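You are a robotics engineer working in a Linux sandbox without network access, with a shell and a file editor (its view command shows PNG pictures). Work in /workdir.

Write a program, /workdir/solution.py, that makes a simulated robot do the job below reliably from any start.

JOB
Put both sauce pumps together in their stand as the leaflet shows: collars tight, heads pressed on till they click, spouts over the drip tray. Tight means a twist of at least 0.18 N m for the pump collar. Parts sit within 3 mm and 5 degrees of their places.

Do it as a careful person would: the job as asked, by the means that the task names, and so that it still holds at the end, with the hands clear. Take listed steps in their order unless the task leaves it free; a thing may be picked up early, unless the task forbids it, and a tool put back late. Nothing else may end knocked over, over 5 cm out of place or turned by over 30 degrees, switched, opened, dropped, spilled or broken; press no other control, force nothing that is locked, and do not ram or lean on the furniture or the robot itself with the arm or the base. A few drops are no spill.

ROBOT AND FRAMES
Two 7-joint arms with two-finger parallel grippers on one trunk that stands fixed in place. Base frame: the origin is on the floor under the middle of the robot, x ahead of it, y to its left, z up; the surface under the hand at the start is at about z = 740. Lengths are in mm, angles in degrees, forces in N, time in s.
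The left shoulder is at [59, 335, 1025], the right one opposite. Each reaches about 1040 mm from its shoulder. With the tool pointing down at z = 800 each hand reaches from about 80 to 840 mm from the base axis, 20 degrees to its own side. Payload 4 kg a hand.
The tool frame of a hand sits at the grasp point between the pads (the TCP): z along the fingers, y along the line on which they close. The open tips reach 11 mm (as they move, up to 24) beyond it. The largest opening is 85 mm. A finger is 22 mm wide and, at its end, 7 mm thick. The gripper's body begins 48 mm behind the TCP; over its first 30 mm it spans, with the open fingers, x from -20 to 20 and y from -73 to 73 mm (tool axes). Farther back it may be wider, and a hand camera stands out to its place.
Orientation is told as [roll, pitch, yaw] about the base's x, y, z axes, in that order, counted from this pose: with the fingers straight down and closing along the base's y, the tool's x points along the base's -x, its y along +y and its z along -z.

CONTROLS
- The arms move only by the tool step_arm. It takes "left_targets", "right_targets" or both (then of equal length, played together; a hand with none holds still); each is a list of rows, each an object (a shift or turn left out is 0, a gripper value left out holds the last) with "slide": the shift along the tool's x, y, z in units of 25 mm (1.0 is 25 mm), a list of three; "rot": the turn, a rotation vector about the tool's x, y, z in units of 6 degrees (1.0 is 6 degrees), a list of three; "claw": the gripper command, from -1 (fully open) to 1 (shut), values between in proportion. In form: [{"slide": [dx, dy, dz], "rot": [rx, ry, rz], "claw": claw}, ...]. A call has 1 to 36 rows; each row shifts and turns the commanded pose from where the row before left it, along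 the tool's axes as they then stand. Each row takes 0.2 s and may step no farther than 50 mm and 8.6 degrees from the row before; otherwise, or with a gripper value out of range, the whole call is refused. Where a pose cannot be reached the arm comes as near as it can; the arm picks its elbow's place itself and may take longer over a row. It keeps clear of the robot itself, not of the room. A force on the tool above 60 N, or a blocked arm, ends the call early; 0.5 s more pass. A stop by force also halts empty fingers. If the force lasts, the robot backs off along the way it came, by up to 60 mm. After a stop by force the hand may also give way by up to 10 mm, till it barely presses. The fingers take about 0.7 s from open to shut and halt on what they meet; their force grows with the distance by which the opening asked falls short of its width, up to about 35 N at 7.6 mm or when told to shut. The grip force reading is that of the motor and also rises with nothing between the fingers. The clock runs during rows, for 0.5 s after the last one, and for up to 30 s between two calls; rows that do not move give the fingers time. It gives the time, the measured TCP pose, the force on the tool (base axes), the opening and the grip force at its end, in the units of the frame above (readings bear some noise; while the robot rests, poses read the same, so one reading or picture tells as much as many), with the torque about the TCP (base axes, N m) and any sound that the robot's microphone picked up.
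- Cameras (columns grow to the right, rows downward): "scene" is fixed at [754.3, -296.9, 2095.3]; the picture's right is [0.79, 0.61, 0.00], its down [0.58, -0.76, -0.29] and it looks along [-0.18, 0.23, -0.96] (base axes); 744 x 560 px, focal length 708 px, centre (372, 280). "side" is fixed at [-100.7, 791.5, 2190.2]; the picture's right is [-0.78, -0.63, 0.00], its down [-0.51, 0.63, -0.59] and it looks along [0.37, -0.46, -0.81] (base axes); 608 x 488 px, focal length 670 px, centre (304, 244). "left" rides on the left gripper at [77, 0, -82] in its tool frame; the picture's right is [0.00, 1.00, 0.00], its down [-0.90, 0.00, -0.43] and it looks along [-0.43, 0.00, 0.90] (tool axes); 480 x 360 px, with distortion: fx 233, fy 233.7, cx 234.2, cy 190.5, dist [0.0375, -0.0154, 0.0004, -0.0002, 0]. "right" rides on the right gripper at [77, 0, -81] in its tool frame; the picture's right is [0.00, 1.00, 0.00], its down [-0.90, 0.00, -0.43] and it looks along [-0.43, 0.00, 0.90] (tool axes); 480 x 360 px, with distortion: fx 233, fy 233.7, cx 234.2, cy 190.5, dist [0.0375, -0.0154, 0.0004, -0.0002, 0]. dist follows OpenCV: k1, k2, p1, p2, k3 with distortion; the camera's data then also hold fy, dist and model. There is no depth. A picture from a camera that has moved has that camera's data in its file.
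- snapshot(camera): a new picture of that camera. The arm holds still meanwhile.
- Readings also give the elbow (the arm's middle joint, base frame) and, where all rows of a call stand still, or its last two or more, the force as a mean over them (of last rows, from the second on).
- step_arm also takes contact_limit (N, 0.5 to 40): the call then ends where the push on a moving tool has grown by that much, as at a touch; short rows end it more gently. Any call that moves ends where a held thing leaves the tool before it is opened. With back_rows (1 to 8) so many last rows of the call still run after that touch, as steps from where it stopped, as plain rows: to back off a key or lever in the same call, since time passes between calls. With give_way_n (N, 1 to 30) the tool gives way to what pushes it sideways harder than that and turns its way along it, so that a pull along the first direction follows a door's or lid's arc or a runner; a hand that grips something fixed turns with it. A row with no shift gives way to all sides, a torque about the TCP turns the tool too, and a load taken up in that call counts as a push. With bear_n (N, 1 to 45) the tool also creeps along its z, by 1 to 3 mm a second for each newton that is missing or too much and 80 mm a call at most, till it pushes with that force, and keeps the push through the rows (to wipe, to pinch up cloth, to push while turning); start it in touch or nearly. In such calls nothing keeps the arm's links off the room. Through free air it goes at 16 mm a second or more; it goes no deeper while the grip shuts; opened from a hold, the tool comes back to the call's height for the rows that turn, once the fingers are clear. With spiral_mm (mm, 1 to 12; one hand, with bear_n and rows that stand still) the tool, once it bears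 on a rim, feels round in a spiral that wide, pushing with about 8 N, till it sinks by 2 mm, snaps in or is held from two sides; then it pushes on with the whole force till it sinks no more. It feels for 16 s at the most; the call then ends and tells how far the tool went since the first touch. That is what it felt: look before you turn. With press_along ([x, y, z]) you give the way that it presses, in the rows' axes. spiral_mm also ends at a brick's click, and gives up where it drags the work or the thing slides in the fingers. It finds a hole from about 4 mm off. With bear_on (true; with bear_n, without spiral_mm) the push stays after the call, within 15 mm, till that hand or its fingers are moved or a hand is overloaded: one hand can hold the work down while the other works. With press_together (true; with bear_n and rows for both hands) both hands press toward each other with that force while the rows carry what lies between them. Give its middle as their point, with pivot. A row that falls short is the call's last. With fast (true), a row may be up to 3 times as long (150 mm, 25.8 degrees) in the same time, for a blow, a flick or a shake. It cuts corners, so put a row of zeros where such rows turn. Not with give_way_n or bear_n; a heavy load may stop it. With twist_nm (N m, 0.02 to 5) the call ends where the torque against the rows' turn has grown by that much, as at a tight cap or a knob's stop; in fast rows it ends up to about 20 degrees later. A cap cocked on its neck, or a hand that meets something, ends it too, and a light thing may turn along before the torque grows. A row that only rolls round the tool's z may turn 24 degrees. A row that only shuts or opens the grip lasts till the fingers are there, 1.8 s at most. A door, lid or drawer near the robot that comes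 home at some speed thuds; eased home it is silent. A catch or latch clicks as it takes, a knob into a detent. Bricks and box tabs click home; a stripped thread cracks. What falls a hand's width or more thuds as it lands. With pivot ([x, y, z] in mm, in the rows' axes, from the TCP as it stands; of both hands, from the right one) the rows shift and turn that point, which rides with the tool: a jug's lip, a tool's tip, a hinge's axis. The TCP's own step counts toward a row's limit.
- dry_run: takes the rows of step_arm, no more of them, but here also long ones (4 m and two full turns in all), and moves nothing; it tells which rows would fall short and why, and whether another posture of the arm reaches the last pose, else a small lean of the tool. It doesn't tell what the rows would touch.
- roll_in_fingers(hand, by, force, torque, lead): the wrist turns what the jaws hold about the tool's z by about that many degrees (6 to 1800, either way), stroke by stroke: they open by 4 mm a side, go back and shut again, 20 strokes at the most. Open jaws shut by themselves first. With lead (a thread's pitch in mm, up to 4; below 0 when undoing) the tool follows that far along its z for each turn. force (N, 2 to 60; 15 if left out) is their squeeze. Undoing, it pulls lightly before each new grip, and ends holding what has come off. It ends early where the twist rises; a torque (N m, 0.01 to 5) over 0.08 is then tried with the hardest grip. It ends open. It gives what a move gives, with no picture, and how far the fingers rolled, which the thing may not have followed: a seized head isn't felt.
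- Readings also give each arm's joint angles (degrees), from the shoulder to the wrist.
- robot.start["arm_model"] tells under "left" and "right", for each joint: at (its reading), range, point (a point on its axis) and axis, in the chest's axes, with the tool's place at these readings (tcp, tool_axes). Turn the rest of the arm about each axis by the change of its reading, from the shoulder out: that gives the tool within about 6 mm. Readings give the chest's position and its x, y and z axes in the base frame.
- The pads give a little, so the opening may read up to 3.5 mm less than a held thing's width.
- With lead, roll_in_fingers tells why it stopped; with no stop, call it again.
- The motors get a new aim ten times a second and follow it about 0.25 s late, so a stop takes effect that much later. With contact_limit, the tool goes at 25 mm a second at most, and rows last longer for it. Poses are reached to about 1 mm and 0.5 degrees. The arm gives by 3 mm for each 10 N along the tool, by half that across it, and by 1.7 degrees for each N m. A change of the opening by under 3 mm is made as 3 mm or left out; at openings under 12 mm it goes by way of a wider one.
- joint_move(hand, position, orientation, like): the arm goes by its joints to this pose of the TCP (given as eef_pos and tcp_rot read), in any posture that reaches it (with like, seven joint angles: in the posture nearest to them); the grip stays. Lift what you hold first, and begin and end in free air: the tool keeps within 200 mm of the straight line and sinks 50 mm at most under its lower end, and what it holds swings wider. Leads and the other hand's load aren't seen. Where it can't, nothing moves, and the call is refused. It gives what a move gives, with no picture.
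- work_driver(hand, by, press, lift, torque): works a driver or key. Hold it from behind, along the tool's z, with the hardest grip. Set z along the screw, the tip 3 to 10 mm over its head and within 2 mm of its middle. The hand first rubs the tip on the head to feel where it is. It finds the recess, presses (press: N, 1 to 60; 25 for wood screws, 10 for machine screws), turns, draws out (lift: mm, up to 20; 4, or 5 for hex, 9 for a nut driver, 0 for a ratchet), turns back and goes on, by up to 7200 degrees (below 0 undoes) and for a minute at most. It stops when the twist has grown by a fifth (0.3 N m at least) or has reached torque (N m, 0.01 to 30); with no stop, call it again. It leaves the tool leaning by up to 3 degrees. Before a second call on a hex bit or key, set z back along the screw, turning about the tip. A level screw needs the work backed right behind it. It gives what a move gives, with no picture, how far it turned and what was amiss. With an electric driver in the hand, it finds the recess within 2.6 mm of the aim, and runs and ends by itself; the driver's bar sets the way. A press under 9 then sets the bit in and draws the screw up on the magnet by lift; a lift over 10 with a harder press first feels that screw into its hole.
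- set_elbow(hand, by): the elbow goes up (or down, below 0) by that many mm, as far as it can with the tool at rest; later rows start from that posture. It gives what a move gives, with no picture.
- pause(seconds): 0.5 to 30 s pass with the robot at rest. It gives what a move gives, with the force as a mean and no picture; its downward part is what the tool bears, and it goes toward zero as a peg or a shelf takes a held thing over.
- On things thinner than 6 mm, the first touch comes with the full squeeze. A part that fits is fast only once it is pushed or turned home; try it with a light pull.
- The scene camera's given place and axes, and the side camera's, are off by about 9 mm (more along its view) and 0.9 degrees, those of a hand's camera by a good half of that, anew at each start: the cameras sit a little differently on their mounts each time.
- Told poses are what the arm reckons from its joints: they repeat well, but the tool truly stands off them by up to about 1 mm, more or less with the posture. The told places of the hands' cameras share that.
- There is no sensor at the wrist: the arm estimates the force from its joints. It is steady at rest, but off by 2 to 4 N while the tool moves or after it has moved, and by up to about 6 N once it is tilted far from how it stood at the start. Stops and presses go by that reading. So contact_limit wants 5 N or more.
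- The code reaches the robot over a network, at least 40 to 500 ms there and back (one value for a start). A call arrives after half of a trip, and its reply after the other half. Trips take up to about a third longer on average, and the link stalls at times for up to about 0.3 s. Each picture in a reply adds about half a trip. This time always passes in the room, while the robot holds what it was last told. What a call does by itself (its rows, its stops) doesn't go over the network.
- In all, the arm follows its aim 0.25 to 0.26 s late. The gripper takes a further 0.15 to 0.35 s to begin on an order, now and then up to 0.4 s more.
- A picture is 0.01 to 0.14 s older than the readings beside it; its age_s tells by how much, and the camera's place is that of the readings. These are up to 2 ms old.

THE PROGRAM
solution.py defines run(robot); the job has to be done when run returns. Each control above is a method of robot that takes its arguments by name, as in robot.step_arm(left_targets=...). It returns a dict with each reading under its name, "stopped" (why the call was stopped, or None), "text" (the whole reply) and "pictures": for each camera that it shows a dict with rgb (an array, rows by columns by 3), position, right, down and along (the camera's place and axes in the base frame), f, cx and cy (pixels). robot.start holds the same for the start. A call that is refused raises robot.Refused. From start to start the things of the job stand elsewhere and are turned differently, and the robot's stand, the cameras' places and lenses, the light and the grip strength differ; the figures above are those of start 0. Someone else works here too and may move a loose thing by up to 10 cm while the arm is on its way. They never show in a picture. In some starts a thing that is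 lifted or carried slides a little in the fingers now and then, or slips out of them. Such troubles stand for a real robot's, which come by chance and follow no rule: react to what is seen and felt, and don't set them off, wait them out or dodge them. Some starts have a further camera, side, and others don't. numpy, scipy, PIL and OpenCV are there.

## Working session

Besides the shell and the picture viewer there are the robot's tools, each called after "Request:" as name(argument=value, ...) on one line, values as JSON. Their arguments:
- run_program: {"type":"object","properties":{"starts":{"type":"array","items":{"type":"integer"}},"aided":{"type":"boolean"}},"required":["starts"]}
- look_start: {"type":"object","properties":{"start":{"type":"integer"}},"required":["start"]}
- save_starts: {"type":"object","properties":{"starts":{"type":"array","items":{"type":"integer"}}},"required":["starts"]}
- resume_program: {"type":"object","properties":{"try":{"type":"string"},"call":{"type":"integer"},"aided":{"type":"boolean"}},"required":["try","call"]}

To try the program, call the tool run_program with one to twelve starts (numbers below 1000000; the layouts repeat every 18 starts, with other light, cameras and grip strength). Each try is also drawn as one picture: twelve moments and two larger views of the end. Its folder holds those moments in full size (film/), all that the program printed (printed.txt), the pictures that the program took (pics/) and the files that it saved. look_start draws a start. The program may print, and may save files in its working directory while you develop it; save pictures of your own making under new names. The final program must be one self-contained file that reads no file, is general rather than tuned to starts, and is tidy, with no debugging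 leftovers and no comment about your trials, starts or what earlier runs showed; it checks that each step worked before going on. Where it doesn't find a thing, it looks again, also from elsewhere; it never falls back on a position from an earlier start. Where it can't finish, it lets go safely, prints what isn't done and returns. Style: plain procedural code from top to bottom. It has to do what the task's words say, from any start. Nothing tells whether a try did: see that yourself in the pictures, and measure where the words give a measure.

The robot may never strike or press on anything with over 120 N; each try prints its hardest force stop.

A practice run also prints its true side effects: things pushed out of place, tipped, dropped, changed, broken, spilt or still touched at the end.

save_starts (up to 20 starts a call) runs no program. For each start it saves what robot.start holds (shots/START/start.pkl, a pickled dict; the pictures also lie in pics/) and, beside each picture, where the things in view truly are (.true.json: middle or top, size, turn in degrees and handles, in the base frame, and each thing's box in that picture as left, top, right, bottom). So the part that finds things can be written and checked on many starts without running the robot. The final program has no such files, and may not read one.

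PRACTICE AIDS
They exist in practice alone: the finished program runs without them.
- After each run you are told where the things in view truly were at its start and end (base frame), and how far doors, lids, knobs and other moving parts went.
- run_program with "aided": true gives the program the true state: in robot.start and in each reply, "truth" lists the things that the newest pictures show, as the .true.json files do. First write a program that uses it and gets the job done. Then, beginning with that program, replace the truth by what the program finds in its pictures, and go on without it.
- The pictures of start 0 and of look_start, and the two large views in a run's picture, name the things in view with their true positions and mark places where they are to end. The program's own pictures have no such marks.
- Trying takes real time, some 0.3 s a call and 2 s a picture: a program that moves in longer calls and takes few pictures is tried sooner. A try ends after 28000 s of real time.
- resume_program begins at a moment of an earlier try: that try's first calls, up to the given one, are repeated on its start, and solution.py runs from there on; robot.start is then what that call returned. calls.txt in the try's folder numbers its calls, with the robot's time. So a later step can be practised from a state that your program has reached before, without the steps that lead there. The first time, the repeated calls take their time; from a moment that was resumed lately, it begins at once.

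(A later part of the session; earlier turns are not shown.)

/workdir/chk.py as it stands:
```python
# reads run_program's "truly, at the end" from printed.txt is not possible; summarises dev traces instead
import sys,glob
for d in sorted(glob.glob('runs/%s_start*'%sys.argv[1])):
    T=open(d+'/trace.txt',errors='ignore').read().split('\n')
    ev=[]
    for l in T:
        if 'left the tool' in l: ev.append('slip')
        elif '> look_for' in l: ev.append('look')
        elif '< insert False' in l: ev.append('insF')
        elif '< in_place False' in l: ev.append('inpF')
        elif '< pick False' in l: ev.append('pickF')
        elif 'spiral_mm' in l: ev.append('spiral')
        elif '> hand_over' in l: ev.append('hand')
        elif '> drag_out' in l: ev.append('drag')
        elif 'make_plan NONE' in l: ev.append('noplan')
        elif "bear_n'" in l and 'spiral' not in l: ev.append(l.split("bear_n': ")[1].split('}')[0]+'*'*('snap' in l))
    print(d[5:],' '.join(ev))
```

Request:
run_program(starts=[330,337,338,339,340,341,342,343,344,345,346,347])

```text
start 330: the program ran to its end; ended at 821 s after 400 calls; force stops 0; side effects: none; picture: runs/050_start330/film.png
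truly, at the start (base frame, mm): pump stand middle [511.0, -12.0, 762.0], turned -95.0 degrees; strawberry jar middle [540.0, 271.0, 789.0], turned -167.0 degrees; jar lid middle [556.0, 160.0, 762.0], turned -150.0 degrees; pump barrel middle [297.0, 215.0, 796.0], turned -27.0 degrees; valve ball middle [443.0, 352.0, 747.0], turned 96.0 degrees; pump plunger middle [347.0, 315.0, 801.0], turned 98.0 degrees; chocolate jar middle [556.0, -289.0, 789.0], turned -93.0 degrees; jar lid middle [468.0, -397.0, 752.0], turned -76.0 degrees; pump barrel middle [486.0, -322.0, 796.0], turned -177.0 degrees; valve ball middle [511.0, -215.0, 757.0], turned 8.0 degrees; pump plunger middle [489.0, -262.0, 801.0], turned 15.0 degrees; drip tray middle [313.0, -217.0, 759.0], turned 71.0 degrees; pump collar middle [348.0, 129.0, 760.0], turned 100.0 degrees; pump head middle [401.0, 273.0, 763.0], turned -14.0 degrees; pump collar middle [407.0, -257.0, 763.0], turned -162.0 degrees; pump head middle [604.0, -413.0, 753.0], turned 21.0 degrees
truly, at the end (base frame, mm): pump stand middle [511.0, -12.0, 762.0], turned -95.0 degrees; strawberry jar middle [552.0, 33.0, 787.0], turned -96.0 degrees; jar lid middle [552.0, 33.0, 832.0], turned 83.0 degrees; pump barrel middle [543.0, -64.0, 806.0], turned -33.0 degrees; valve ball middle [543.0, -64.0, 770.0], turned -146.0 degrees; pump plunger middle [543.0, -64.0, 842.0], turned 62.0 degrees; chocolate jar middle [543.0, -63.0, 787.0], turned -96.0 degrees; jar lid middle [544.0, -64.0, 832.0], turned -97.0 degrees; pump barrel middle [552.0, 32.0, 806.0], turned -136.0 degrees; valve ball middle [552.0, 32.0, 770.0], turned -39.0 degrees; pump plunger middle [552.0, 32.0, 842.0], turned 37.0 degrees; drip tray middle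 [456.0, -8.0, 757.0], turned -95.0 degrees; pump collar middle [552.0, 33.0, 846.0], turned 141.0 degrees; pump head middle [508.0, -61.0, 895.0], turned -95.0 degrees; pump collar middle [544.0, -64.0, 846.0], turned -161.0 degrees; pump head middle [516.0, 35.0, 895.0], turned -95.0 degrees
Both pumps are put together.
 str:58 cho:28 lid:30 lid:28 bar:26 bar:29 bal:37 bal:34 plu:28 plu:29 col:110 col:102 hea:50 hea:42 tra:44 | real 739 cpu 75 calls 401

start 337: the program ran to its end; ended at 804 s after 416 calls; force stops 0; side effects: none; picture: runs/050_start337/film.png
truly, at the start (base frame, mm): pump stand middle [511.0, -38.0, 762.0], turned -180.0 degrees; strawberry jar middle [436.0, 213.0, 789.0], turned 86.0 degrees; jar lid middle [503.0, 333.0, 758.0], turned 150.0 degrees; pump barrel middle [348.0, 238.0, 796.0], turned -91.0 degrees; valve ball middle [635.0, 86.0, 747.0], turned 62.0 degrees; pump plunger middle [544.0, 222.0, 801.0], turned -94.0 degrees; chocolate jar middle [651.0, -414.0, 785.0], turned -99.0 degrees; jar lid middle [594.0, -235.0, 762.0], turned -90.0 degrees; pump barrel middle [520.0, -328.0, 796.0], turned -128.0 degrees; valve ball middle [665.0, -326.0, 747.0], turned -82.0 degrees; pump plunger middle [484.0, -252.0, 801.0], turned 96.0 degrees; drip tray middle [377.0, -348.0, 759.0], turned 33.0 degrees; pump collar middle [438.0, 78.0, 760.0], turned 175.0 degrees; pump head middle [320.0, 160.0, 760.0], turned -51.0 degrees; pump collar middle [419.0, -220.0, 763.0], turned -90.0 degrees; pump head middle [536.0, -430.0, 753.0], turned 93.0 degrees
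truly, at the end (base frame, mm): pump stand middle [511.0, -38.0, 762.0], turned -180.0 degrees; strawberry jar middle [560.0, -74.0, 787.0], turned -1.0 degrees; jar lid middle [560.0, -74.0, 832.0], turned 178.0 degrees; pump barrel middle [464.0, -75.0, 806.0], turned -124.0 degrees; valve ball middle [464.0, -75.0, 770.0], turned -154.0 degrees; pump plunger middle [463.0, -75.0, 842.0], turned -133.0 degrees; chocolate jar middle [463.0, -75.0, 787.0], turned 179.0 degrees; jar lid middle [464.0, -76.0, 832.0], turned 178.0 degrees; pump barrel middle [559.0, -74.0, 806.0], turned -99.0 degrees; valve ball middle [559.0, -74.0, 770.0], turned -92.0 degrees; pump plunger middle [559.0, -74.0, 842.0], turned 110.0 degrees; drip tray middle [511.0, 17.0, 757.0], turned 180.0 degrees; pump collar middle [464.0, -76.0, 846.0], turned 95.0 degrees; pump head middle [463.0, -39.0, 895.0], turned -179.0 degrees; pump collar middle [560.0, -74.0, 846.0], turned -89.0 degrees; pump head middle [559.0, -38.0, 895.0], turned -180.0 degrees
Both pumps are put together.
 str:51 cho:31 lid:26 lid:30 bar:25 bar:27 bal:33 bal:29 plu:32 plu:29 col:103 col:104 hea:40 hea:42 tra:61 | real 693 cpu 70 calls 417

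start 338: the program ran to its end; ended at 885 s after 424 calls; force stops 0; side effects: none; picture: runs/050_start338/film.png
truly, at the start (base frame, mm): pump stand middle [622.0, -3.0, 762.0], turned 105.0 degrees; strawberry jar middle [687.0, 322.0, 789.0], turned -150.0 degrees; jar lid middle [516.0, 166.0, 762.0], turned 5.0 degrees; pump barrel middle [555.0, 310.0, 796.0], turned -90.0 degrees; valve ball middle [579.0, 382.0, 747.0], turned 21.0 degrees; pump plunger middle [533.0, 253.0, 801.0], turned -166.0 degrees; chocolate jar middle [685.0, -382.0, 779.0], turned -92.0 degrees; jar lid middle [630.0, -282.0, 762.0], turned -170.0 degrees; pump barrel middle [752.0, -310.0, 753.0], turned 94.0 degrees; valve ball middle [519.0, -334.0, 757.0], turned 100.0 degrees; pump plunger middle [538.0, -234.0, 801.0], turned -125.0 degrees; drip tray middle [385.0, -198.0, 759.0], turned -100.0 degrees; pump collar middle [430.0, 347.0, 763.0], turned -9.0 degrees; pump head middle [395.0, 236.0, 763.0], turned 145.0 degrees; pump collar middle [480.0, -180.0, 763.0], turned -90.0 degrees; pump head middle [532.0, -394.0, 753.0], turned 99.0 degrees
truly, at the end (base frame, mm): pump stand middle [622.0, -3.0, 762.0], turned 105.0 degrees; strawberry jar middle [599.0, -59.0, 787.0], turned -76.0 degrees; jar lid middle [574.0, 34.0, 832.0], turned -77.0 degrees; pump barrel middle [599.0, -58.0, 806.0], turned -72.0 degrees; valve ball middle [574.0, 34.0, 770.0], turned -12.0 degrees; pump plunger middle [575.0, 34.0, 842.0], turned 168.0 degrees; chocolate jar middle [574.0, 34.0, 787.0], turned -76.0 degrees; jar lid middle [599.0, -58.0, 832.0], turned -76.0 degrees; valve ball middle [599.0, -58.0, 770.0], turned 150.0 degrees;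 pump plunger middle [599.0, -58.0, 842.0], turned -112.0 degrees; drip tray middle [673.0, 12.0, 757.0], turned -75.0 degrees; pump collar middle [574.0, 34.0, 846.0], turned -58.0 degrees; pump head middle [609.0, 43.0, 895.0], turned 105.0 degrees; pump collar middle [599.0, -58.0, 846.0], turned -92.0 degrees; pump head middle [633.0, -48.0, 895.0], turned 105.0 degrees; pump parts board middle [540.0, -245.0, 759.0], turned -90.0 degrees
Both pumps are put together.
 str:60 cho:31 lid:26 lid:30 bar:30 bar:81 bal:37 bal:34 plu:28 plu:29 col:113 col:116 hea:42 hea:43 tra:34 | real 777 cpu 83 calls 425

start 339: the program ran to its end; ended at 971 s after 401 calls; force stops 0; side effects: none; picture: runs/050_start339/film.png
truly, at the start (base frame, mm): pump stand middle [500.0, -1.0, 762.0], turned -79.0 degrees; strawberry jar middle [555.0, 300.0, 789.0], turned -90.0 degrees; jar lid middle [503.0, 407.0, 752.0], turned -160.0 degrees; pump barrel middle [455.0, 310.0, 796.0], turned -90.0 degrees; valve ball middle [586.0, 349.0, 757.0], turned -7.0 degrees; pump plunger middle [408.0, 328.0, 801.0], turned -1.0 degrees; chocolate jar middle [550.0, -380.0, 785.0], turned 43.0 degrees; jar lid middle [589.0, -215.0, 762.0], turned 174.0 degrees; pump barrel middle [441.0, -386.0, 786.0], turned 100.0 degrees; valve ball middle [529.0, -215.0, 757.0], turned -100.0 degrees; pump plunger middle [497.0, -264.0, 801.0], turned 3.0 degrees; drip tray middle [310.0, -245.0, 759.0], turned -90.0 degrees; pump collar middle [556.0, 155.0, 763.0], turned 29.0 degrees; pump head middle [358.0, 256.0, 763.0], turned 86.0 degrees; pump collar middle [380.0, -180.0, 763.0], turned -90.0 degrees; pump head middle [380.0, -276.0, 763.0], turned 0.0 degrees
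truly, at the end (base frame, mm): pump stand middle [500.0, -1.0, 762.0], turned -79.0 degrees; strawberry jar middle [528.0, 53.0, 787.0], turned -80.0 degrees; jar lid middle [546.0, -40.0, 832.0], turned 99.0 degrees; pump barrel middle [546.0, -41.0, 806.0], turned -118.0 degrees; valve ball middle [546.0, -41.0, 770.0], turned -130.0 degrees; pump plunger middle [546.0, -41.0, 842.0], turned -44.0 degrees; chocolate jar middle [546.0, -40.0, 787.0], turned 100.0 degrees; jar lid middle [528.0, 53.0, 832.0], turned -81.0 degrees; pump barrel middle [529.0, 53.0, 806.0], turned 137.0 degrees; valve ball middle [529.0, 53.0, 770.0], turned -66.0 degrees; pump plunger middle [528.0, 53.0, 842.0], turned 25.0 degrees; drip tray middle [447.0, -12.0, 757.0], turned 100.0 degrees; pump collar middle [546.0, -40.0, 846.0], turned 5.0 degrees; pump head middle [493.0, 46.0, 895.0], turned -79.0 degrees; pump collar middle [528.0, 53.0, 846.0], turned -111.0 degrees; pump head middle [511.0, -48.0, 895.0], turned -79.0 degrees
Both pumps are put together.
 str:60 cho:34 lid:34 lid:37 bar:37 bar:36 bal:48 bal:38 plu:34 plu:38 col:123 col:120 hea:49 hea:58 tra:54 | real 783 cpu 80 calls 402

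start 340: the program ran to its end; ended at 813 s after 420 calls; force stops 0; side effects: none; picture: runs/050_start340/film.png
truly, at the start (base frame, mm): pump stand middle [502.0, -62.0, 762.0], turned -93.0 degrees; strawberry jar middle [608.0, 265.0, 786.0], turned -96.0 degrees; jar lid middle [512.0, 109.0, 762.0], turned -65.0 degrees; pump barrel middle [457.0, 199.0, 796.0], turned 48.0 degrees; valve ball middle [380.0, 102.0, 757.0], turned -26.0 degrees; pump plunger middle [316.0, 211.0, 801.0], turned -114.0 degrees; chocolate jar middle [590.0, -444.0, 784.0], turned -158.0 degrees; jar lid middle [584.0, -292.0, 762.0], turned 4.0 degrees; pump barrel middle [393.0, -322.0, 796.0], turned 175.0 degrees; valve ball middle [513.0, -352.0, 757.0], turned 179.0 degrees; pump plunger middle [366.0, -372.0, 801.0], turned 163.0 degrees; drip tray middle [284.0, -199.0, 759.0], turned -116.0 degrees; pump collar middle [517.0, 335.0, 753.0], turned -160.0 degrees; pump head middle [366.0, 214.0, 763.0], turned 179.0 degrees; pump collar middle [390.0, -270.0, 763.0], turned -97.0 degrees; pump head middle [430.0, -449.0, 753.0], turned -99.0 degrees
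truly, at the end (base frame, mm): pump stand middle [502.0, -62.0, 762.0], turned -93.0 degrees; strawberry jar middle [542.0, -16.0, 787.0], turned -94.0 degrees; jar lid middle [542.0, -16.0, 832.0], turned -95.0 degrees; pump barrel middle [541.0, -16.0, 806.0], turned 29.0 degrees; pump plunger middle [538.0, -111.0, 842.0], turned 160.0 degrees; chocolate jar middle [537.0, -111.0, 787.0], turned 86.0 degrees; jar lid middle [538.0, -111.0, 832.0], turned -95.0 degrees; pump barrel middle [538.0, -111.0, 806.0], turned -156.0 degrees; pump plunger middle [541.0, -16.0, 842.0], turned -163.0 degrees; drip tray middle [448.0, -59.0, 757.0], turned -93.0 degrees; pump collar middle [542.0, -16.0, 846.0], turned -133.0 degrees; pump head middle [505.0, -15.0, 895.0], turned -92.0 degrees; pump collar middle [538.0, -111.0, 846.0], turned -98.0 degrees; pump head middle [502.0, -110.0, 895.0], turned -93.0 degrees; pump parts board middle [440.0, -295.0, 759.0], turned -90.0 degrees; pump parts board middle [425.0, 182.0, 759.0], turned -91.0 degrees
Both pumps are put together.
 str:53 cho:78 lid:24 lid:29 bar:27 bar:26 bal:36 bal:26 plu:23 plu:31 col:100 col:100 hea:47 hea:40 tra:32 | real 737 cpu 89 calls 421

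start 341: the program ran to its end; ended at 866 s after 405 calls; force stops 0; side effects: none; picture: runs/050_start341/film.png
truly, at the start (base frame, mm): pump stand middle [558.0, -5.0, 762.0], turned 167.0 degrees; strawberry jar middle [729.0, 289.0, 786.0], turned 62.0 degrees; jar lid middle [674.0, 186.0, 762.0], turned -110.0 degrees; pump barrel middle [425.0, 316.0, 796.0], turned 93.0 degrees; valve ball middle [423.0, 142.0, 757.0], turned -103.0 degrees; pump plunger middle [489.0, 323.0, 801.0], turned 149.0 degrees; chocolate jar middle [661.0, -367.0, 786.0], turned -48.0 degrees; jar lid middle [669.0, -227.0, 762.0], turned -58.0 degrees; pump barrel middle [551.0, -399.0, 786.0], turned -32.0 degrees; valve ball middle [555.0, -199.0, 757.0], turned -24.0 degrees; pump plunger middle [554.0, -239.0, 801.0], turned -91.0 degrees; drip tray middle [381.0, -281.0, 759.0], turned -88.0 degrees; pump collar middle [498.0, 132.0, 761.0], turned 83.0 degrees; pump head middle [386.0, 232.0, 763.0], turned 14.0 degrees; pump collar middle [484.0, -161.0, 763.0], turned -11.0 degrees; pump head middle [478.0, -268.0, 763.0], turned -1.0 degrees
truly, at the end (base frame, mm): pump stand middle [558.0, -5.0, 762.0], turned 167.0 degrees; strawberry jar middle [598.0, -51.0, 787.0], turned -14.0 degrees; jar lid middle [504.0, -31.0, 832.0], turned 166.0 degrees; pump barrel middle [504.0, -31.0, 806.0], turned 49.0 degrees; valve ball middle [597.0, -51.0, 770.0], turned -44.0 degrees; pump plunger middle [504.0, -31.0, 842.0], turned 103.0 degrees; chocolate jar middle [504.0, -31.0, 787.0], turned -13.0 degrees; jar lid middle [598.0, -51.0, 832.0], turned -15.0 degrees; pump barrel middle [597.0, -51.0, 806.0], turned -6.0 degrees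; valve ball middle [504.0, -31.0, 770.0], turned -24.0 degrees; pump plunger middle [598.0, -51.0, 842.0], turned -67.0 degrees; drip tray middle [570.0, 48.0, 757.0], turned -12.0 degrees; pump collar middle [504.0, -31.0, 846.0], turned 14.0 degrees; pump head middle [512.0, 4.0, 895.0], turned 167.0 degrees; pump collar middle [598.0, -51.0, 846.0], turned -8.0 degrees; pump head middle [606.0, -16.0, 895.0], turned 167.0 degrees
Both pumps are put together.
 str:59 cho:33 lid:25 lid:31 bar:32 bar:30 bal:40 bal:36 plu:26 plu:31 col:115 col:113 hea:45 hea:51 tra:42 | real 759 cpu 83 calls 406

start 342: the program ran to its end; ended at 969 s after 441 calls; force stops 0; side effects: none; picture: runs/050_start342/film.png
truly, at the start (base frame, mm): pump stand middle [618.0, 5.0, 762.0], turned -14.0 degrees; strawberry jar middle [723.0, 271.0, 787.0], turned -119.0 degrees; jar lid middle [650.0, 188.0, 762.0], turned -94.0 degrees; pump barrel middle [587.0, 298.0, 796.0], turned 16.0 degrees; valve ball middle [582.0, 153.0, 757.0], turned -77.0 degrees; pump plunger middle [530.0, 249.0, 801.0], turned 32.0 degrees; chocolate jar middle [684.0, -311.0, 789.0], turned -172.0 degrees; jar lid middle [670.0, -188.0, 762.0], turned -29.0 degrees; pump barrel middle [498.0, -366.0, 786.0], turned 42.0 degrees; valve ball middle [606.0, -275.0, 757.0], turned 2.0 degrees; pump plunger middle [532.0, -299.0, 801.0], turned 90.0 degrees; drip tray middle [374.0, -245.0, 759.0], turned -113.0 degrees; pump collar middle [474.0, 186.0, 763.0], turned -94.0 degrees; pump head middle [406.0, 311.0, 760.0], turned -121.0 degrees; pump collar middle [477.0, -178.0, 763.0], turned -89.0 degrees; pump head middle [478.0, -274.0, 763.0], turned 1.0 degrees
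truly, at the end (base frame, mm): pump stand middle [618.0, 5.0, 762.0], turned -14.0 degrees; strawberry jar middle [580.0, 52.0, 787.0], turned 166.0 degrees; jar lid middle [674.0, 29.0, 832.0], turned -16.0 degrees; pump barrel middle [674.0, 29.0, 806.0], turned 28.0 degrees; valve ball middle [580.0, 52.0, 770.0], turned -29.0 degrees; pump plunger middle [580.0, 52.0, 842.0], turned 18.0 degrees; chocolate jar middle [674.0, 29.0, 787.0], turned -16.0 degrees; jar lid middle [580.0, 52.0, 832.0], turned -14.0 degrees; pump barrel middle [580.0, 52.0, 806.0], turned 68.0 degrees; valve ball middle [674.0, 29.0, 770.0], turned -127.0 degrees; pump plunger middle [674.0, 29.0, 842.0], turned 163.0 degrees; drip tray middle [604.0, -47.0, 757.0], turned -15.0 degrees; pump collar middle [580.0, 52.0, 846.0], turned 167.0 degrees; pump head middle [570.0, 18.0, 896.0], turned -15.0 degrees; pump collar middle [674.0, 29.0, 846.0], turned -161.0 degrees; pump head middle [665.0, -6.0, 896.0], turned -13.0 degrees
Both pumps are put together.
 str:59 cho:40 lid:32 lid:30 bar:31 bar:31 bal:102 bal:36 plu:32 plu:30 col:119 col:114 hea:52 hea:55 tra:43 | real 810 cpu 89 calls 442

start 343: the program ran to its end; ended at 966 s after 427 calls; force stops 0; side effects: none; picture: runs/050_start343/film.png
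truly, at the start (base frame, mm): pump stand middle [482.0, -4.0, 762.0], turned -21.0 degrees; strawberry jar middle [595.0, 313.0, 789.0], turned 51.0 degrees; jar lid middle [476.0, 385.0, 754.0], turned -77.0 degrees; pump barrel middle [655.0, 156.0, 753.0], turned -111.0 degrees; valve ball middle [318.0, 193.0, 757.0], turned -103.0 degrees; pump plunger middle [507.0, 301.0, 801.0], turned -19.0 degrees; chocolate jar middle [619.0, -333.0, 787.0], turned 82.0 degrees; jar lid middle [523.0, -239.0, 762.0], turned -4.0 degrees; pump barrel middle [589.0, -216.0, 796.0], turned 156.0 degrees; valve ball middle [375.0, -308.0, 757.0], turned -54.0 degrees; pump plunger middle [435.0, -241.0, 801.0], turned 28.0 degrees; drip tray middle [300.0, -291.0, 759.0], turned -75.0 degrees; pump collar middle [458.0, 147.0, 763.0], turned -169.0 degrees; pump head middle [315.0, 290.0, 763.0], turned 136.0 degrees; pump collar middle [380.0, -180.0, 763.0], turned -90.0 degrees; pump head middle [440.0, -390.0, 753.0], turned 65.0 degrees
truly, at the end (base frame, mm): pump stand middle [482.0, -4.0, 762.0], turned -21.0 degrees; strawberry jar middle [451.0, 48.0, 787.0], turned -22.0 degrees; jar lid middle [451.0, 49.0, 832.0], turned 157.0 degrees; pump barrel middle [452.0, 48.0, 806.0], turned 165.0 degrees; valve ball middle [452.0, 48.0, 770.0], turned 98.0 degrees; pump plunger middle [541.0, 13.0, 842.0], turned -57.0 degrees; chocolate jar middle [540.0, 13.0, 787.0], turned 158.0 degrees; jar lid middle [541.0, 14.0, 832.0], turned -22.0 degrees; pump barrel middle [541.0, 14.0, 806.0], turned -180.0 degrees; valve ball middle [541.0, 14.0, 770.0], turned 32.0 degrees; pump plunger middle [451.0, 48.0, 842.0], turned 43.0 degrees; drip tray middle [462.0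, -54.0, 757.0], turned -21.0 degrees; pump collar middle [541.0, 14.0, 846.0], turned -159.0 degrees; pump head middle [529.0, -21.0, 895.0], turned -20.0 degrees; pump collar middle [451.0, 49.0, 846.0], turned -91.0 degrees; pump head middle [439.0, 14.0, 895.0], turned -20.0 degrees
Both pumps are put together.
 str:62 cho:35 lid:28 lid:36 bar:33 bar:91 bal:39 bal:35 plu:28 plu:32 col:121 col:110 hea:57 hea:58 tra:42 | real 790 cpu 77 calls 428

start 344: the program ran to its end; ended at 913 s after 422 calls; force stops 0; side effects: none; picture: runs/050_start344/film.png
truly, at the start (base frame, mm): pump stand middle [454.0, 11.0, 762.0], turned -100.0 degrees; strawberry jar middle [694.0, 266.0, 789.0], turned 65.0 degrees; jar lid middle [682.0, 174.0, 762.0], turned 107.0 degrees; pump barrel middle [487.0, 221.0, 796.0], turned 14.0 degrees; valve ball middle [466.0, 159.0, 757.0], turned 87.0 degrees; pump plunger middle [499.0, 278.0, 801.0], turned -139.0 degrees; chocolate jar middle [654.0, -320.0, 789.0], turned -139.0 degrees; jar lid middle [632.0, -191.0, 762.0], turned -180.0 degrees; pump barrel middle [529.0, -158.0, 796.0], turned -89.0 degrees; valve ball middle [539.0, -270.0, 757.0], turned 168.0 degrees; pump plunger middle [513.0, -387.0, 791.0], turned 54.0 degrees; drip tray middle [371.0, -305.0, 759.0], turned -69.0 degrees; pump collar middle [637.0, 390.0, 753.0], turned -60.0 degrees; pump head middle [392.0, 280.0, 760.0], turned -127.0 degrees; pump collar middle [480.0, -180.0, 763.0], turned -90.0 degrees; pump head middle [473.0, -275.0, 763.0], turned 175.0 degrees
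truly, at the end (base frame, mm): pump stand middle [454.0, 11.0, 762.0], turned -100.0 degrees; strawberry jar middle [500.0, 52.0, 787.0], turned 80.0 degrees; jar lid middle [482.0, -43.0, 832.0], turned 78.0 degrees; pump barrel middle [501.0, 51.0, 806.0], turned -11.0 degrees; pump plunger middle [482.0, -43.0, 842.0], turned -177.0 degrees; chocolate jar middle [482.0, -43.0, 787.0], turned -101.0 degrees; jar lid middle [500.0, 51.0, 832.0], turned -100.0 degrees; pump barrel middle [482.0, -43.0, 806.0], turned -72.0 degrees; pump plunger middle [501.0, 51.0, 842.0], turned 98.0 degrees; drip tray middle [401.0, 21.0, 757.0], turned 80.0 degrees; pump collar middle [482.0, -43.0, 846.0], turned 128.0 degrees; pump head middle [446.0, -36.0, 895.0], turned -100.0 degrees; pump collar middle [500.0, 51.0, 846.0], turned -139.0 degrees; pump head middle [466.0, 57.0, 895.0], turned -99.0 degrees; pump parts board middle [540.0, 245.0, 759.0], turned -90.0 degrees; pump parts board middle [540.0, -245.0, 759.0], turned -90.0 degrees
Both pumps are put together.
 str:57 cho:32 lid:29 lid:29 bar:28 bar:29 bal:41 bal:34 plu:27 plu:30 col:121 col:123 hea:79 hea:53 tra:49 | real 836 cpu 85 calls 423

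start 345: the program ran to its end; ended at 1014 s after 464 calls; force stops 0; side effects: none; picture: runs/050_start345/film.png
truly, at the start (base frame, mm): pump stand middle [473.0, 5.0, 762.0], turned 157.0 degrees; strawberry jar middle [589.0, 292.0, 789.0], turned -124.0 degrees; jar lid middle [602.0, 198.0, 762.0], turned -91.0 degrees; pump barrel middle [503.0, 315.0, 796.0], turned -91.0 degrees; valve ball middle [525.0, 154.0, 757.0], turned 88.0 degrees; pump plunger middle [502.0, 250.0, 801.0], turned -91.0 degrees; chocolate jar middle [625.0, -366.0, 786.0], turned 159.0 degrees; jar lid middle [571.0, -185.0, 762.0], turned -98.0 degrees; pump barrel middle [438.0, -374.0, 786.0], turned 21.0 degrees; valve ball middle [529.0, -401.0, 747.0], turned -139.0 degrees; pump plunger middle [583.0, -259.0, 801.0], turned 154.0 degrees; drip tray middle [357.0, -350.0, 759.0], turned 94.0 degrees; pump collar middle [389.0, 187.0, 763.0], turned -165.0 degrees; pump head middle [407.0, 276.0, 763.0], turned -73.0 degrees; pump collar middle [429.0, -178.0, 763.0], turned -89.0 degrees; pump head middle [430.0, -274.0, 763.0], turned 1.0 degrees
truly, at the end (base frame, mm): pump stand middle [473.0, 5.0, 762.0], turned 157.0 degrees; strawberry jar middle [503.0, -48.0, 787.0], turned 156.0 degrees; jar lid middle [503.0, -48.0, 832.0], turned -24.0 degrees; pump barrel middle [504.0, -49.0, 806.0], turned -144.0 degrees; pump plunger middle [504.0, -48.0, 842.0], turned -121.0 degrees; chocolate jar middle [415.0, -10.0, 787.0], turned 156.0 degrees; jar lid middle [415.0, -10.0, 832.0], turned 155.0 degrees; pump barrel middle [416.0, -10.0, 806.0], turned 53.0 degrees; pump plunger middle [415.0, -9.0, 842.0], turned 173.0 degrees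; drip tray middle [493.0, 55.0, 757.0], turned -23.0 degrees; pump collar middle [415.0, -10.0, 846.0], turned 173.0 degrees; pump head middle [518.0, -15.0, 895.0], turned 157.0 degrees; pump collar middle [503.0, -48.0, 846.0], turned -114.0 degrees; pump head middle [429.0, 24.0, 895.0], turned 157.0 degrees; pump parts board middle [487.0, 250.0, 759.0], turned -91.0 degrees; pump parts board middle [490.0, -242.0, 759.0], turned -89.0 degrees
Both pumps are put together.
 str:59 cho:34 lid:34 lid:36 bar:33 bar:33 bal:38 bal:36 plu:31 plu:32 col:102 col:108 hea:50 hea:51 tra:174 | real 798 cpu 80 calls 465

start 346: the program ran to its end; ended at 946 s after 420 calls; force stops 0; side effects: none; picture: runs/050_start346/film.png
truly, at the start (base frame, mm): pump stand middle [375.0, 2.0, 762.0], turned 164.0 degrees; strawberry jar middle [546.0, 329.0, 789.0], turned -54.0 degrees; jar lid middle [416.0, 402.0, 752.0], turned -123.0 degrees; pump barrel middle [408.0, 212.0, 796.0], turned -152.0 degrees; valve ball middle [519.0, 165.0, 757.0], turned -161.0 degrees; pump plunger middle [352.0, 219.0, 801.0], turned 161.0 degrees; chocolate jar middle [513.0, -385.0, 784.0], turned -180.0 degrees; jar lid middle [555.0, -195.0, 762.0], turned -90.0 degrees; pump barrel middle [431.0, -367.0, 786.0], turned -76.0 degrees; valve ball middle [421.0, -309.0, 757.0], turned 31.0 degrees; pump plunger middle [499.0, -254.0, 801.0], turned 169.0 degrees; drip tray middle [328.0, -220.0, 759.0], turned 20.0 degrees; pump collar middle [592.0, 189.0, 763.0], turned -90.0 degrees; pump head middle [278.0, 202.0, 760.0], turned -31.0 degrees; pump collar middle [367.0, -329.0, 763.0], turned -99.0 degrees; pump head middle [586.0, -419.0, 753.0], turned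 -2.0 degrees
truly, at the end (base frame, mm): pump stand middle [375.0, 2.0, 762.0], turned 164.0 degrees; strawberry jar middle [411.0, -46.0, 787.0], turned 163.0 degrees; jar lid middle [318.0, -21.0, 832.0], turned 162.0 degrees; pump barrel middle [412.0, -46.0, 806.0], turned 177.0 degrees; valve ball middle [412.0, -46.0, 770.0], turned -131.0 degrees; pump plunger middle [412.0, -45.0, 842.0], turned 137.0 degrees; chocolate jar middle [319.0, -21.0, 787.0], turned 163.0 degrees; jar lid middle [412.0, -46.0, 832.0], turned 163.0 degrees; pump barrel middle [319.0, -22.0, 806.0], turned -35.0 degrees; valve ball middle [319.0, -22.0, 770.0], turned 126.0 degrees; pump plunger middle [319.0, -22.0, 842.0], turned -155.0 degrees; drip tray middle [390.0, 55.0, 757.0], turned -15.0 degrees; pump collar middle [412.0, -46.0, 846.0], turned -136.0 degrees; pump head middle [328.0, 13.0, 895.0], turned 165.0 degrees; pump collar middle [318.0, -21.0, 846.0], turned -70.0 degrees; pump head middle [422.0, -11.0, 895.0], turned 165.0 degrees
Both pumps are put together.
 str:65 cho:35 lid:30 lid:31 bar:30 bar:34 bal:42 bal:37 plu:32 plu:33 col:110 col:113 hea:53 hea:58 tra:83 | real 800 cpu 83 calls 421

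start 347: the program ran to its end; ended at 923 s after 466 calls; force stops 0; side effects: none; picture: runs/050_start347/film.png
truly, at the start (base frame, mm): pump stand middle [485.0, -7.0, 762.0], turned -15.0 degrees; strawberry jar middle [535.0, 247.0, 789.0], turned 109.0 degrees; jar lid middle [595.0, 395.0, 754.0], turned 174.0 degrees; pump barrel middle [389.0, 243.0, 796.0], turned 27.0 degrees; valve ball middle [511.0, 401.0, 747.0], turned 54.0 degrees; pump plunger middle [315.0, 249.0, 801.0], turned -44.0 degrees; chocolate jar middle [588.0, -335.0, 789.0], turned -22.0 degrees; jar lid middle [576.0, -206.0, 762.0], turned -49.0 degrees; pump barrel middle [490.0, -286.0, 796.0], turned -114.0 degrees; valve ball middle [409.0, -349.0, 757.0], turned 177.0 degrees; pump plunger middle [506.0, -399.0, 791.0], turned 153.0 degrees; drip tray middle [288.0, -304.0, 759.0], turned 128.0 degrees; pump collar middle [528.0, 138.0, 761.0], turned -14.0 degrees; pump head middle [379.0, 346.0, 760.0], turned 160.0 degrees; pump collar middle [380.0, -180.0, 763.0], turned -90.0 degrees; pump head middle [380.0, -276.0, 763.0], turned 0.0 degrees
truly, at the end (base frame, mm): pump stand middle [485.0, -7.0, 762.0], turned -15.0 degrees; strawberry jar middle [448.0, 41.0, 787.0], turned -16.0 degrees; jar lid middle [449.0, 41.0, 832.0], turned 163.0 degrees; pump barrel middle [542.0, 16.0, 806.0], turned 16.0 degrees; pump plunger middle [448.0, 42.0, 842.0], turned -62.0 degrees; chocolate jar middle [541.0, 17.0, 787.0], turned -16.0 degrees; jar lid middle [542.0, 16.0, 832.0], turned -17.0 degrees; pump barrel middle [449.0, 42.0, 806.0], turned -71.0 degrees; pump plunger middle [542.0, 16.0, 842.0], turned -163.0 degrees; drip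 tray middle [470.0, -59.0, 757.0], turned 164.0 degrees; pump collar middle [449.0, 41.0, 846.0], turned -146.0 degrees; pump head middle [439.0, 7.0, 895.0], turned -15.0 degrees; pump collar middle [542.0, 16.0, 846.0], turned -90.0 degrees; pump head middle [532.0, -18.0, 895.0], turned -16.0 degrees; pump parts board middle [446.0, 251.0, 759.0], turned -90.0 degrees; pump parts board middle [440.0, -245.0, 759.0], turned -90.0 degrees
Both pumps are put together.
 str:52 cho:31 lid:27 lid:27 bar:25 bar:29 bal:35 bal:31 plu:26 plu:27 col:105 col:109 hea:48 hea:52 tra:149 | real 750 cpu 81 calls 467
```

```bash
cd /workdir && python3 chk.py 050 | cut -c1-220 | head -90
```

```text
050_start330 18* 14 18* 14
050_start337 18* 14 18* 14
050_start338 hand 18* 14 18* 14
050_start339 18* 14 18* 14
050_start340 pickF look 18* 14 18* 14
050_start341 18* 14 18* 14
050_start342 look 18* 14 spiral 18* 14
050_start343 hand 18* 14 18* 14
050_start344 spiral 18* 14 inpF spiral 18 24* 14
050_start345 18* 14 18* 14 slip insF look spiral
050_start346 18* 14 18* 14
050_start347 18 24* 14 18* 14 slip insF look
```

```bash
cd /workdir && cat src/a_base.py src/b_arm.py src/c_shape.py
```

```text
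"""Assembles the two sauce pumps in their stand, in the order of the leaflet.

Parts are found and measured by fitting their outlines to pictures of the hand cameras.
Lengths are in mm, angles in degrees; a pose is a 4 x 4 matrix in the base frame.
"""
import itertools

import cv2
import numpy as np
from scipy.spatial import cKDTree
from scipy.spatial.transform import Rotation

X, Y, Z = np.eye(3)
inv = np.linalg.inv
norm = np.linalg.norm

HANDS = ('left', 'right')
SIDE = {'left': 1, 'right': -1}
OTHER = {'left': 'right', 'right': 'left'}
SHOULDER = {hand: np.array([59, 335 * SIDE[hand], 1025]) for hand in HANDS}
UPPER_ARM, FOREARM, WRIST = 421, 314.5, 309.5       # the last is from the wrist to the TCP
TABLE = 740.0


class GiveUp(Exception):
    pass


# ---------------------------------------------------------------- poses

def unit(v):
    return v / (norm(v, axis=-1, keepdims=True) + 1e-12)


def shift(x=0.0, y=0.0, z=0.0):
    T = np.eye(4)
    T[:3, 3] = x, y, z
    return T


def turn(axis, degrees):
    T = np.eye(4)
    T[:3, :3] = cv2.Rodrigues(np.radians(degrees) * np.asarray(axis, float))[0]
    return T


def frame(x_axis, z_axis, origin):
    T = shift(*origin)
    T[:3, :3] = np.stack([x_axis, np.cross(z_axis, x_axis), z_axis], 1)
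    return T


def nudge(d):
    """The pose of a small motion: three shifts, then a rotation vector in degrees."""
    return shift(*d[:3]) @ turn(d[3:], 1)


def motion(T):
    """The inverse of nudge."""
    return np.r_[T[:3, 3], Rotation.from_matrix(T[:3, :3]).as_rotvec(degrees=True)]


def apply(T, points):
    return points @ T[:3, :3].T + T[:3, 3]


def angle(a, b):
    return np.degrees(np.arccos(np.clip((unit(a) * unit(b)).sum(-1), -1, 1)))


def lattice(*ranges):
    return np.array(list(itertools.product(*ranges)), float)


DOWN = turn(Y, 180)

# ---------------------------------------------------------------- arms

robot = None
reading = {}    # the newest readings
aim = {}        # the pose that each hand has been told to take
replies = []    # the text of every reply since work on the present part began
bias = {hand: np.eye(4) for hand in HANDS}      # how each arm stands off its told poses
room = dict(clutter=np.zeros((0, 3)), wall=-480.0)      # till the room has been mapped, the wall is taken to be close


def call(name, **arguments):
    reading.update(getattr(robot, name)(**arguments))
    replies.append(reading['text'])
    return reading


def tool(hand):
    T = shift(*reading[hand + '_eef_pos'])
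    T[:3, :3] = Rotation.from_euler('xyz', reading[hand + '_tcp_rot'], degrees=True).as_matrix()
    return bias[hand] @ T @ DOWN


def forearm(hand, point, along):
    """Elbow, stretch of the arm and direction of the forearm, with the elbow up."""
    shoulder, wrist = SHOULDER[hand], point - WRIST * along
    stretch = norm(wrist - shoulder, axis=-1, keepdims=True)
    out = (wrist - shoulder) / stretch
    ahead = np.minimum((UPPER_ARM ** 2 - FOREARM ** 2 + stretch ** 2) / (2 * stretch), UPPER_ARM - 1)
    elbow = shoulder + ahead * out + np.sqrt(UPPER_ARM ** 2 - ahead ** 2) * unit(Z - out[..., 2:] * out)
    return elbow, stretch[..., 0], unit(wrist - elbow)


def wrist_roll(hand, T):
    direction = forearm(hand, T[..., :3, 3], T[..., :3, 2])[2]
    x, y = (direction * T[..., :3, 0]).sum(-1), (direction * T[..., :3, 1]).sum(-1)
    return (90 - np.degrees(np.arctan2(-x, y))) % 360 - 180


def pose_with_roll(hand, point, along, roll):
    hinge = unit(np.cross(forearm(hand, point, along)[2], along))
    return frame(hinge, along, point) @ turn(Z, roll + 90)


def rows_through(start, poses, step=40.0, swing=8.0):
    rows = []
    for goal in poses:
        d = motion(inv(start) @ goal)
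        count = int(max(1, np.ceil(norm(d[:3]) / step), np.ceil(norm(d[3:]) / swing)))
        for i in range(count):
            slide = d[:3] @ turn(d[3:], i / count)[:3, :3] / count
            rows.append({'slide': (slide / 25).tolist(), 'rot': (d[3:] / count / 6).tolist()})
        start = goal
    return rows


def move(hand, *poses, step=40.0, **options):
    """Goes through the poses on straight lines; returns why the arm stopped early, or None."""
    rows = rows_through(aim[hand], poses, step) + [{}]
    for i in range(0, len(rows), 36):
        stopped = call('step_arm', **{hand + '_targets': rows[i:i + 36]}, **options)['stopped']
        if stopped:
            break
    if stopped and 'left the tool' in stopped:
        call('pause', seconds=1)    # till the fingers have shut
    error = motion(inv(poses[-1]) @ tool(hand))
    if stopped or 'bear_n' in options or norm(error[:3]) > 3 or norm(error[3:]) > 2:
        aim[hand] = tool(hand)
    else:
        aim[hand] = poses[-1] @ nudge(0.3 * error)
    return stopped


def set_fingers(hand, width):
    call('step_arm', **{hand + '_targets': [{'claw': float(np.clip(1 - 2 * width / 85, -1, 1))}, {}]})
    return reading[hand + '_width']


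def at_least(values, limit):
    """The values along a way, raised to a line between the first and the last of them, each cut down to the limit."""
    return np.maximum(values, np.linspace(*np.minimum(values[[0, -1]], limit), len(values)))


def sweep(hand, start, goal, roll=None):
    """Poses on the way to a goal, turning the way round that the wrist allows; roll is its angle at the start.

    The way is nearly straight, but the wrist keeps away from the shoulder, stays bent and swivels evenly.
    """
    rolls = wrist_roll(hand, start), wrist_roll(hand, goal)
    if roll is not None:
        rolls = rolls[0] + 360 * round((roll - rolls[0]) / 360), rolls[1]
    count = int(2 + max(norm(goal[:3, 3] - start[:3, 3]) / 34, abs(rolls[1] - rolls[0]) / 6.5,
                        angle(start[:3, 2], goal[:3, 2]) / 5))
    alongs = unit(np.linspace(start[:3, 2], goal[:3, 2], count))
    wrists = np.linspace(start[:3, 3], goal[:3, 3], count) - WRIST * alongs
    x, y, _ = (wrists - SHOULDER[hand]).T
    wrists[:, 0] += np.sqrt((at_least(np.hypot(x, y), 300) ** 2 - y ** 2).clip(0)) - abs(x)
    ahead, sideways = forearm(hand, wrists, 0)[2], unit(np.cross(Z, wrists - SHOULDER[hand]))
    down = np.cross(sideways, ahead)
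    bends = np.radians(at_least(angle(ahead, alongs), 35))[:, None]
    swivels = np.linspace(*np.arctan2((alongs * sideways).sum(1), (alongs * down).sum(1))[[0, -1]], count)[:, None]
    alongs = np.cos(bends) * ahead + np.sin(bends) * (np.cos(swivels) * down + np.sin(swivels) * sideways)
    return [pose_with_roll(hand, *pose) for pose in zip(wrists + WRIST * alongs, alongs, np.linspace(*rolls, count))][1:]


def strain(hand, T):
    """How near each of the poses lies to the limits of the arm, and its elbow to the wall; infinite beyond them."""
    elbow, stretch, direction = forearm(hand, T[..., :3, 3], T[..., :3, 2])
    bend, roll = angle(direction, T[..., :3, 2]), abs(wrist_roll(hand, T))
    spare = elbow[..., 1] - room['wall'] - 60 * (1 + T[..., 2, 2])      # it strays farther when the hand leans
    over = np.array([(stretch - 680) / 25, (bend - 85) / 10, (35 - bend) / 12, (roll - 100) / 25, (100 - spare) / 15])
    within = (280 < stretch) & (stretch < 728) & (bend < 106) & (roll < 160) & (spare > 70)
    return np.where(within, (over.clip(0) ** 2).sum(0) + roll / 200, np.inf)


def in_reach(hand, poses):
    rows = rows_through(aim[hand], poses, 5000, 360)
    try:
        return 'fall short' not in robot.dry_run(**{hand + '_targets': rows})['text']
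    except robot.Refused:
        return False


def keep_elbow_up(hand):
    T = tool(hand)
    off = np.array(reading[hand + '_elbow']) - forearm(hand, T[:3, 3], T[:3, 2])[0]
    if norm(off) > 70 or off[1] * SIDE[hand] > (15 if reading[hand + '_elbow'][1] < -370 else 40):
        call('set_elbow', hand=hand, by=max(-off[2], 0) + 10)
        aim[hand] = tool(hand)

# ---------------------------------------------------------------- shapes

def box(width, depth, bottom, top, x=0.0, y=0.0, edges='tbs', hole=None):
    """A solid; edges names those that show in pictures: top, bottom, sides."""
    return dict(T=shift(x, y, (bottom + top) / 2), half=np.array([width, depth, top - bottom]) / 2,
                round=False, edges=edges, hole=hole)


def rod(radius, bottom, top, x=0.0, y=0.0, edges='tbs', hole=None):
    return dict(box(2 * radius, 2 * radius, bottom, top, x, y, edges, hole), round=True)


def pipe(radius, start, end):
    start, end = np.array(start, float), np.array(end, float)
    return dict(rod(radius, 0, norm(end - start), edges='s'), T=frame(X, unit(end - start), (start + end) / 2))


def rectangle(width, depth, z, x=0.0, y=0.0):
    return box(width, depth, z, z, x, y, 't')


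def line(a, b, gap):
    count = max(2, int(norm(b - a) / gap))
    return a + np.outer(np.arange(count) + 0.5, b - a) / count, np.tile(unit(b - a), (count, 1))


def creases(solid, gap):
    """Points on the sharp edges of a solid, with the directions of these edges."""
    a, b, c = solid['half']
    levels = [z for z, name in ((c, 't'), (-c, 'b')) if name in solid['edges']]
    pieces = []
    if solid['round']:
        t = np.linspace(0, 2 * np.pi, max(12, int(2 * np.pi * a / gap)), endpoint=False)
        ring = np.c_[np.cos(t), np.sin(t), 0 * t]
        pieces += [(a * ring + z * Z, np.cross(Z, ring)) for z in levels]
    else:
        corners = np.array([[a, b, 0], [-a, b, 0], [-a, -b, 0], [a, -b, 0]])
        for i, corner in enumerate(corners):
            pieces += [line(corner + z * Z, corners[i - 1] + z * Z, gap) for z in levels]
            if 's' in solid['edges']:
                pieces.append(line(corner - c * Z, corner + c * Z, gap))
    return [(apply(solid['T'], p), t @ solid['T'][:3, :3].T) for p, t in pieces]


def filling(solid, gap, inset):
    """A lattice of points through a solid, kept back from its outer faces by inset."""
    half = np.maximum(solid['half'] - inset, 0)
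    steps = [np.linspace(-h, h, 1 + int(np.ceil(2 * h / gap))) for h in half]
    points = np.stack(np.meshgrid(*steps), -1).reshape(-1, 3)
    if solid['round']:
        points[:, :2] *= (abs(points[:, :2]).max(1) / (norm(points[:, :2], axis=1) + 1e-9))[:, None]
    points = apply(solid['T'], points)
    if solid['hole']:
        hole = solid['hole']
        local = abs(apply(inv(hole['T']), points)) / (hole['half'] + 1e-6)
        across = norm(local[:, :2], axis=1) if hole['round'] else local[:, :2].max(1)
        points = points[(across >= 1) | (local[:, 2] > 1)]
    return points


def spread(points, count=60):
    """So many of the points, each as far as can be from those before it."""
    chosen, distance = [0], np.inf
    while len(chosen) < count:
        distance = np.minimum(distance, norm(points - points[chosen[-1]], axis=1))
        chosen.append(distance.argmax())
    return points[chosen]


def shape(solids, gap=2.0, ball=False):
    holes = [s['hole'] or box(0, 0, 0, 0) for s in solids]
    pieces = [piece for s in solids for q in (s, s['hole']) if q for piece in creases(q, gap)]
    both = solids + holes
    inside = np.vstack([filling(s, max(3, s['half'].max() / 12), 2) for s in solids])
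    whole = np.vstack([filling(s, max(5, s['half'].max() / 7), 0) for s in solids])
    return dict(solids=solids, gap=gap, ball=ball, creases=pieces,
                into=inv(np.array([s['T'] for s in both])), half=np.array([s['half'] for s in both]),
                round=np.array([s['round'] for s in both]),
                inside=spread(inside), bulk=whole, middle=whole.mean(0),
                corners=np.vstack([apply(s['T'], s['half'] * lattice(*[(-1, 1)] * 3)) for s in solids]))


def hidden(model, points, eye):
    """Which points the model hides from the eye; both are given in the model's frame."""
    count = len(model['solids'])
    half = (model['half'] + np.repeat([-0.08, 0.08], count)[:, None]).clip(0)[:, None]
    p = points @ model['into'][:, :3, :3].transpose(0, 2, 1) + model['into'][:, None, :3, 3]
    d = (model['into'][:, :3, :3] @ eye + model['into'][:, :3, 3])[:, None] - p + 1e-9
    near, far = -p / d - half / abs(d), -p / d + half / abs(d)
    a = d[..., 0] ** 2 + d[..., 1] ** 2
    b = (p[..., 0] * d[..., 0] + p[..., 1] * d[..., 1]) / a
    root = np.sqrt((b * b - (p[..., 0] ** 2 + p[..., 1] ** 2 - half[..., 0] ** 2) / a).clip(0))
    circle = model['round'][:, None]
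    enter = np.maximum(np.where(circle, -b - root, np.maximum(near[..., 0], near[..., 1])), near[..., 2]).clip(0)
    leave = np.minimum(np.where(circle, -b + root, np.minimum(far[..., 0], far[..., 1])), far[..., 2]).clip(None, 1)
    in_hole = np.minimum(leave[:count], leave[count:]) - np.maximum(enter[:count], enter[count:])
    return (leave[:count] - enter[:count] - in_hole.clip(0) > 1e-4).any(0)


def clearance(model, points):
    """How far each of the points, given in the model's frame, lies outside it; holes count as filled."""
    count = len(model['solids'])
    p = abs(points @ model['into'][:count, :3, :3].transpose(0, 2, 1) + model['into'][:count, None, :3, 3])
    p[model['round'][:count], :, :2] = norm(p[model['round'][:count], :, :2], axis=2, keepdims=True) * [1, 0]
    p -= model['half'][:count, None]
    return (norm(p.clip(0), axis=2) + p.max(2).clip(None, 0)).min(0)


def outline(model, eye):
    """The model's edges as the eye sees them: points and directions."""
    if model['ball']:
        along = unit(eye)
        facing = frame(unit(np.cross(along, X + 0.01 * Y)), along, (0, 0, 0))
        return creases(dict(rod(7, 0, 0, edges='t'), T=facing), 1.5)[0]
    pieces = list(model['creases'])
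    for solid, into in zip(model['solids'], model['into']):
        if solid['round'] and 's' in solid['edges']:
            radius, _, half = solid['half']
            x, y, _ = apply(into, eye)
            for sign in (1, -1):
                t = np.arctan2(y, x) + sign * np.arccos(min(1, radius / np.hypot(x, y)))
                ends = apply(solid['T'], np.array([[radius * np.cos(t), radius * np.sin(t), z] for z in (-half, half)]))
                pieces.append(line(*ends, model['gap']))
    points, directions = (np.vstack(column) for column in zip(*pieces))
    seen = ~hidden(model, points, eye)
    return points[seen], directions[seen]


def fingertip(width):
    """How far the fingers reach beyond the TCP."""
    return np.sqrt(57.5 ** 2 - (np.clip(width, 0, 86) / 2 - 5.5) ** 2) - 33


def gripper(shut, opened):
    """The space that the hand takes while its fingers go between two openings; the first nine boxes show in its pictures."""
    tip, inner, outer = fingertip(shut), shut / 2, opened / 2
    back = fingertip(opened)
    fingers = [box(across, outer + out - inner + inward, rear, front, y=side * (outer + out + inner - inward) / 2)
               for across, inward, out, rear, front in ((22, 0, 7, back - 7, tip), (22, 0, 13, back - 38, tip - 7),
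                                                        (39, np.clip(inner - 7, 0, 8), 15, back - 55, tip - 38),
                                                        (27, 0, 31, back - 68, tip - 44))
               for side in (1, -1)]
    return fingers + [box(39, 2 * min(outer + 48, 73), -95, back - 68), box(76, 88, -150, -85),
                      box(26, 60, -120, -76, x=-45), box(62, 34, -112, -73, x=69),
                      box(135, 100, -180, -143, x=18), box(104, 104, -370, -150)]


POCKET_X, POCKET_Y, TRAY_Y = 48.0, 37.2, -53.8
JAR = shape([box(54, 74, 0, 78, hole=box(48.7, 69.5, 3, 78))], 3)
SHAPE = {
    'stand': shape([box(181, 163.6, 0, 8.3, edges='t'), rectangle(155.3, 46.5, 12.2, 0, TRAY_Y),
                    box(159.3, 51.4, 8.3, 12.2, 0, TRAY_Y, '', box(151.4, 42.7, 8.3, 12.2, 0, TRAY_Y, 'b'))] +
                   [s for x in (-POCKET_X, POCKET_X) for s in (
                       box(66.1, 86, 8.3, 45, x, POCKET_Y, hole=box(56.2, 76, 8.3, 45, x, POCKET_Y, 'b')),
                       rectangle(59.7, 79.5, 45, x, POCKET_Y), rectangle(65.1, 16.9, 8.4, x, -16.9))], 4),
    'strawberry jar': JAR,
    'chocolate jar': JAR,
    'lid': shape([box(47, 67, 0, 6), box(58, 78, 6, 8.3, edges='tb'), rod(15.6, 8.3, 24, hole=rod(12, 0, 24))]),
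    'barrel': shape([rod(10.9, 0, 85), rod(15, 85, 93, hole=rod(8.7, 85, 93, edges='t'))]),
    'ball': shape([rod(6, -5, 5, edges='')], ball=True),
    'plunger': shape([rod(6.4, 0, 13), rod(5.8, 13, 62.8, edges='s'), rod(13.5, 62.8, 66.5),
                      rod(5.6, 66.5, 91), rod(4, 91, 102)]),
    'collar': shape([rod(21, 0, 26.6, hole=rod(7, 0, 26.6, edges='t'))]),
    'head': shape([rod(11.7, 0, 22), rod(17, 22, 26.3), pipe(3.8, (0, -11.7, 17), (0, -83.6, 14.3)),
                   pipe(3.8, (0, -83.6, 14.3), (0, -85.5, 4.2))]),
    'tray': shape([box(149.3, 39.8, 0, 17), rectangle(141.4, 34.6, 17)], 3),
    'top of jar': shape([rectangle(48.7, 69.5, 78)]),
    'top of collar': shape([rod(7, 26.6, 26.6, edges='t')], 1.5),
    'top of tray': shape([rectangle(130, 27, 17), rectangle(130, 33, 17)]),
    'grille': shape([rectangle(120, width, 17) for width in (5, 13, 21)]),
}
for hand in HANDS:
    out = 65 * SIDE[hand]
    SHAPE[hand + ' mat'] = shape([box(329, 209, 0, 10, edges='t'), rod(9, 10, 14, 15, -out, 't', rod(6, 10, 14, 15, -out, 't')),
                                  rod(16, 10, 38, 15, out, 'ts', rod(12, 10, 38, 15, out, 't')),
                                  rod(12.5, 10, 38, 15, 0, 'ts', rod(8, 10, 38, 15, 0, 't'))], 3)
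```

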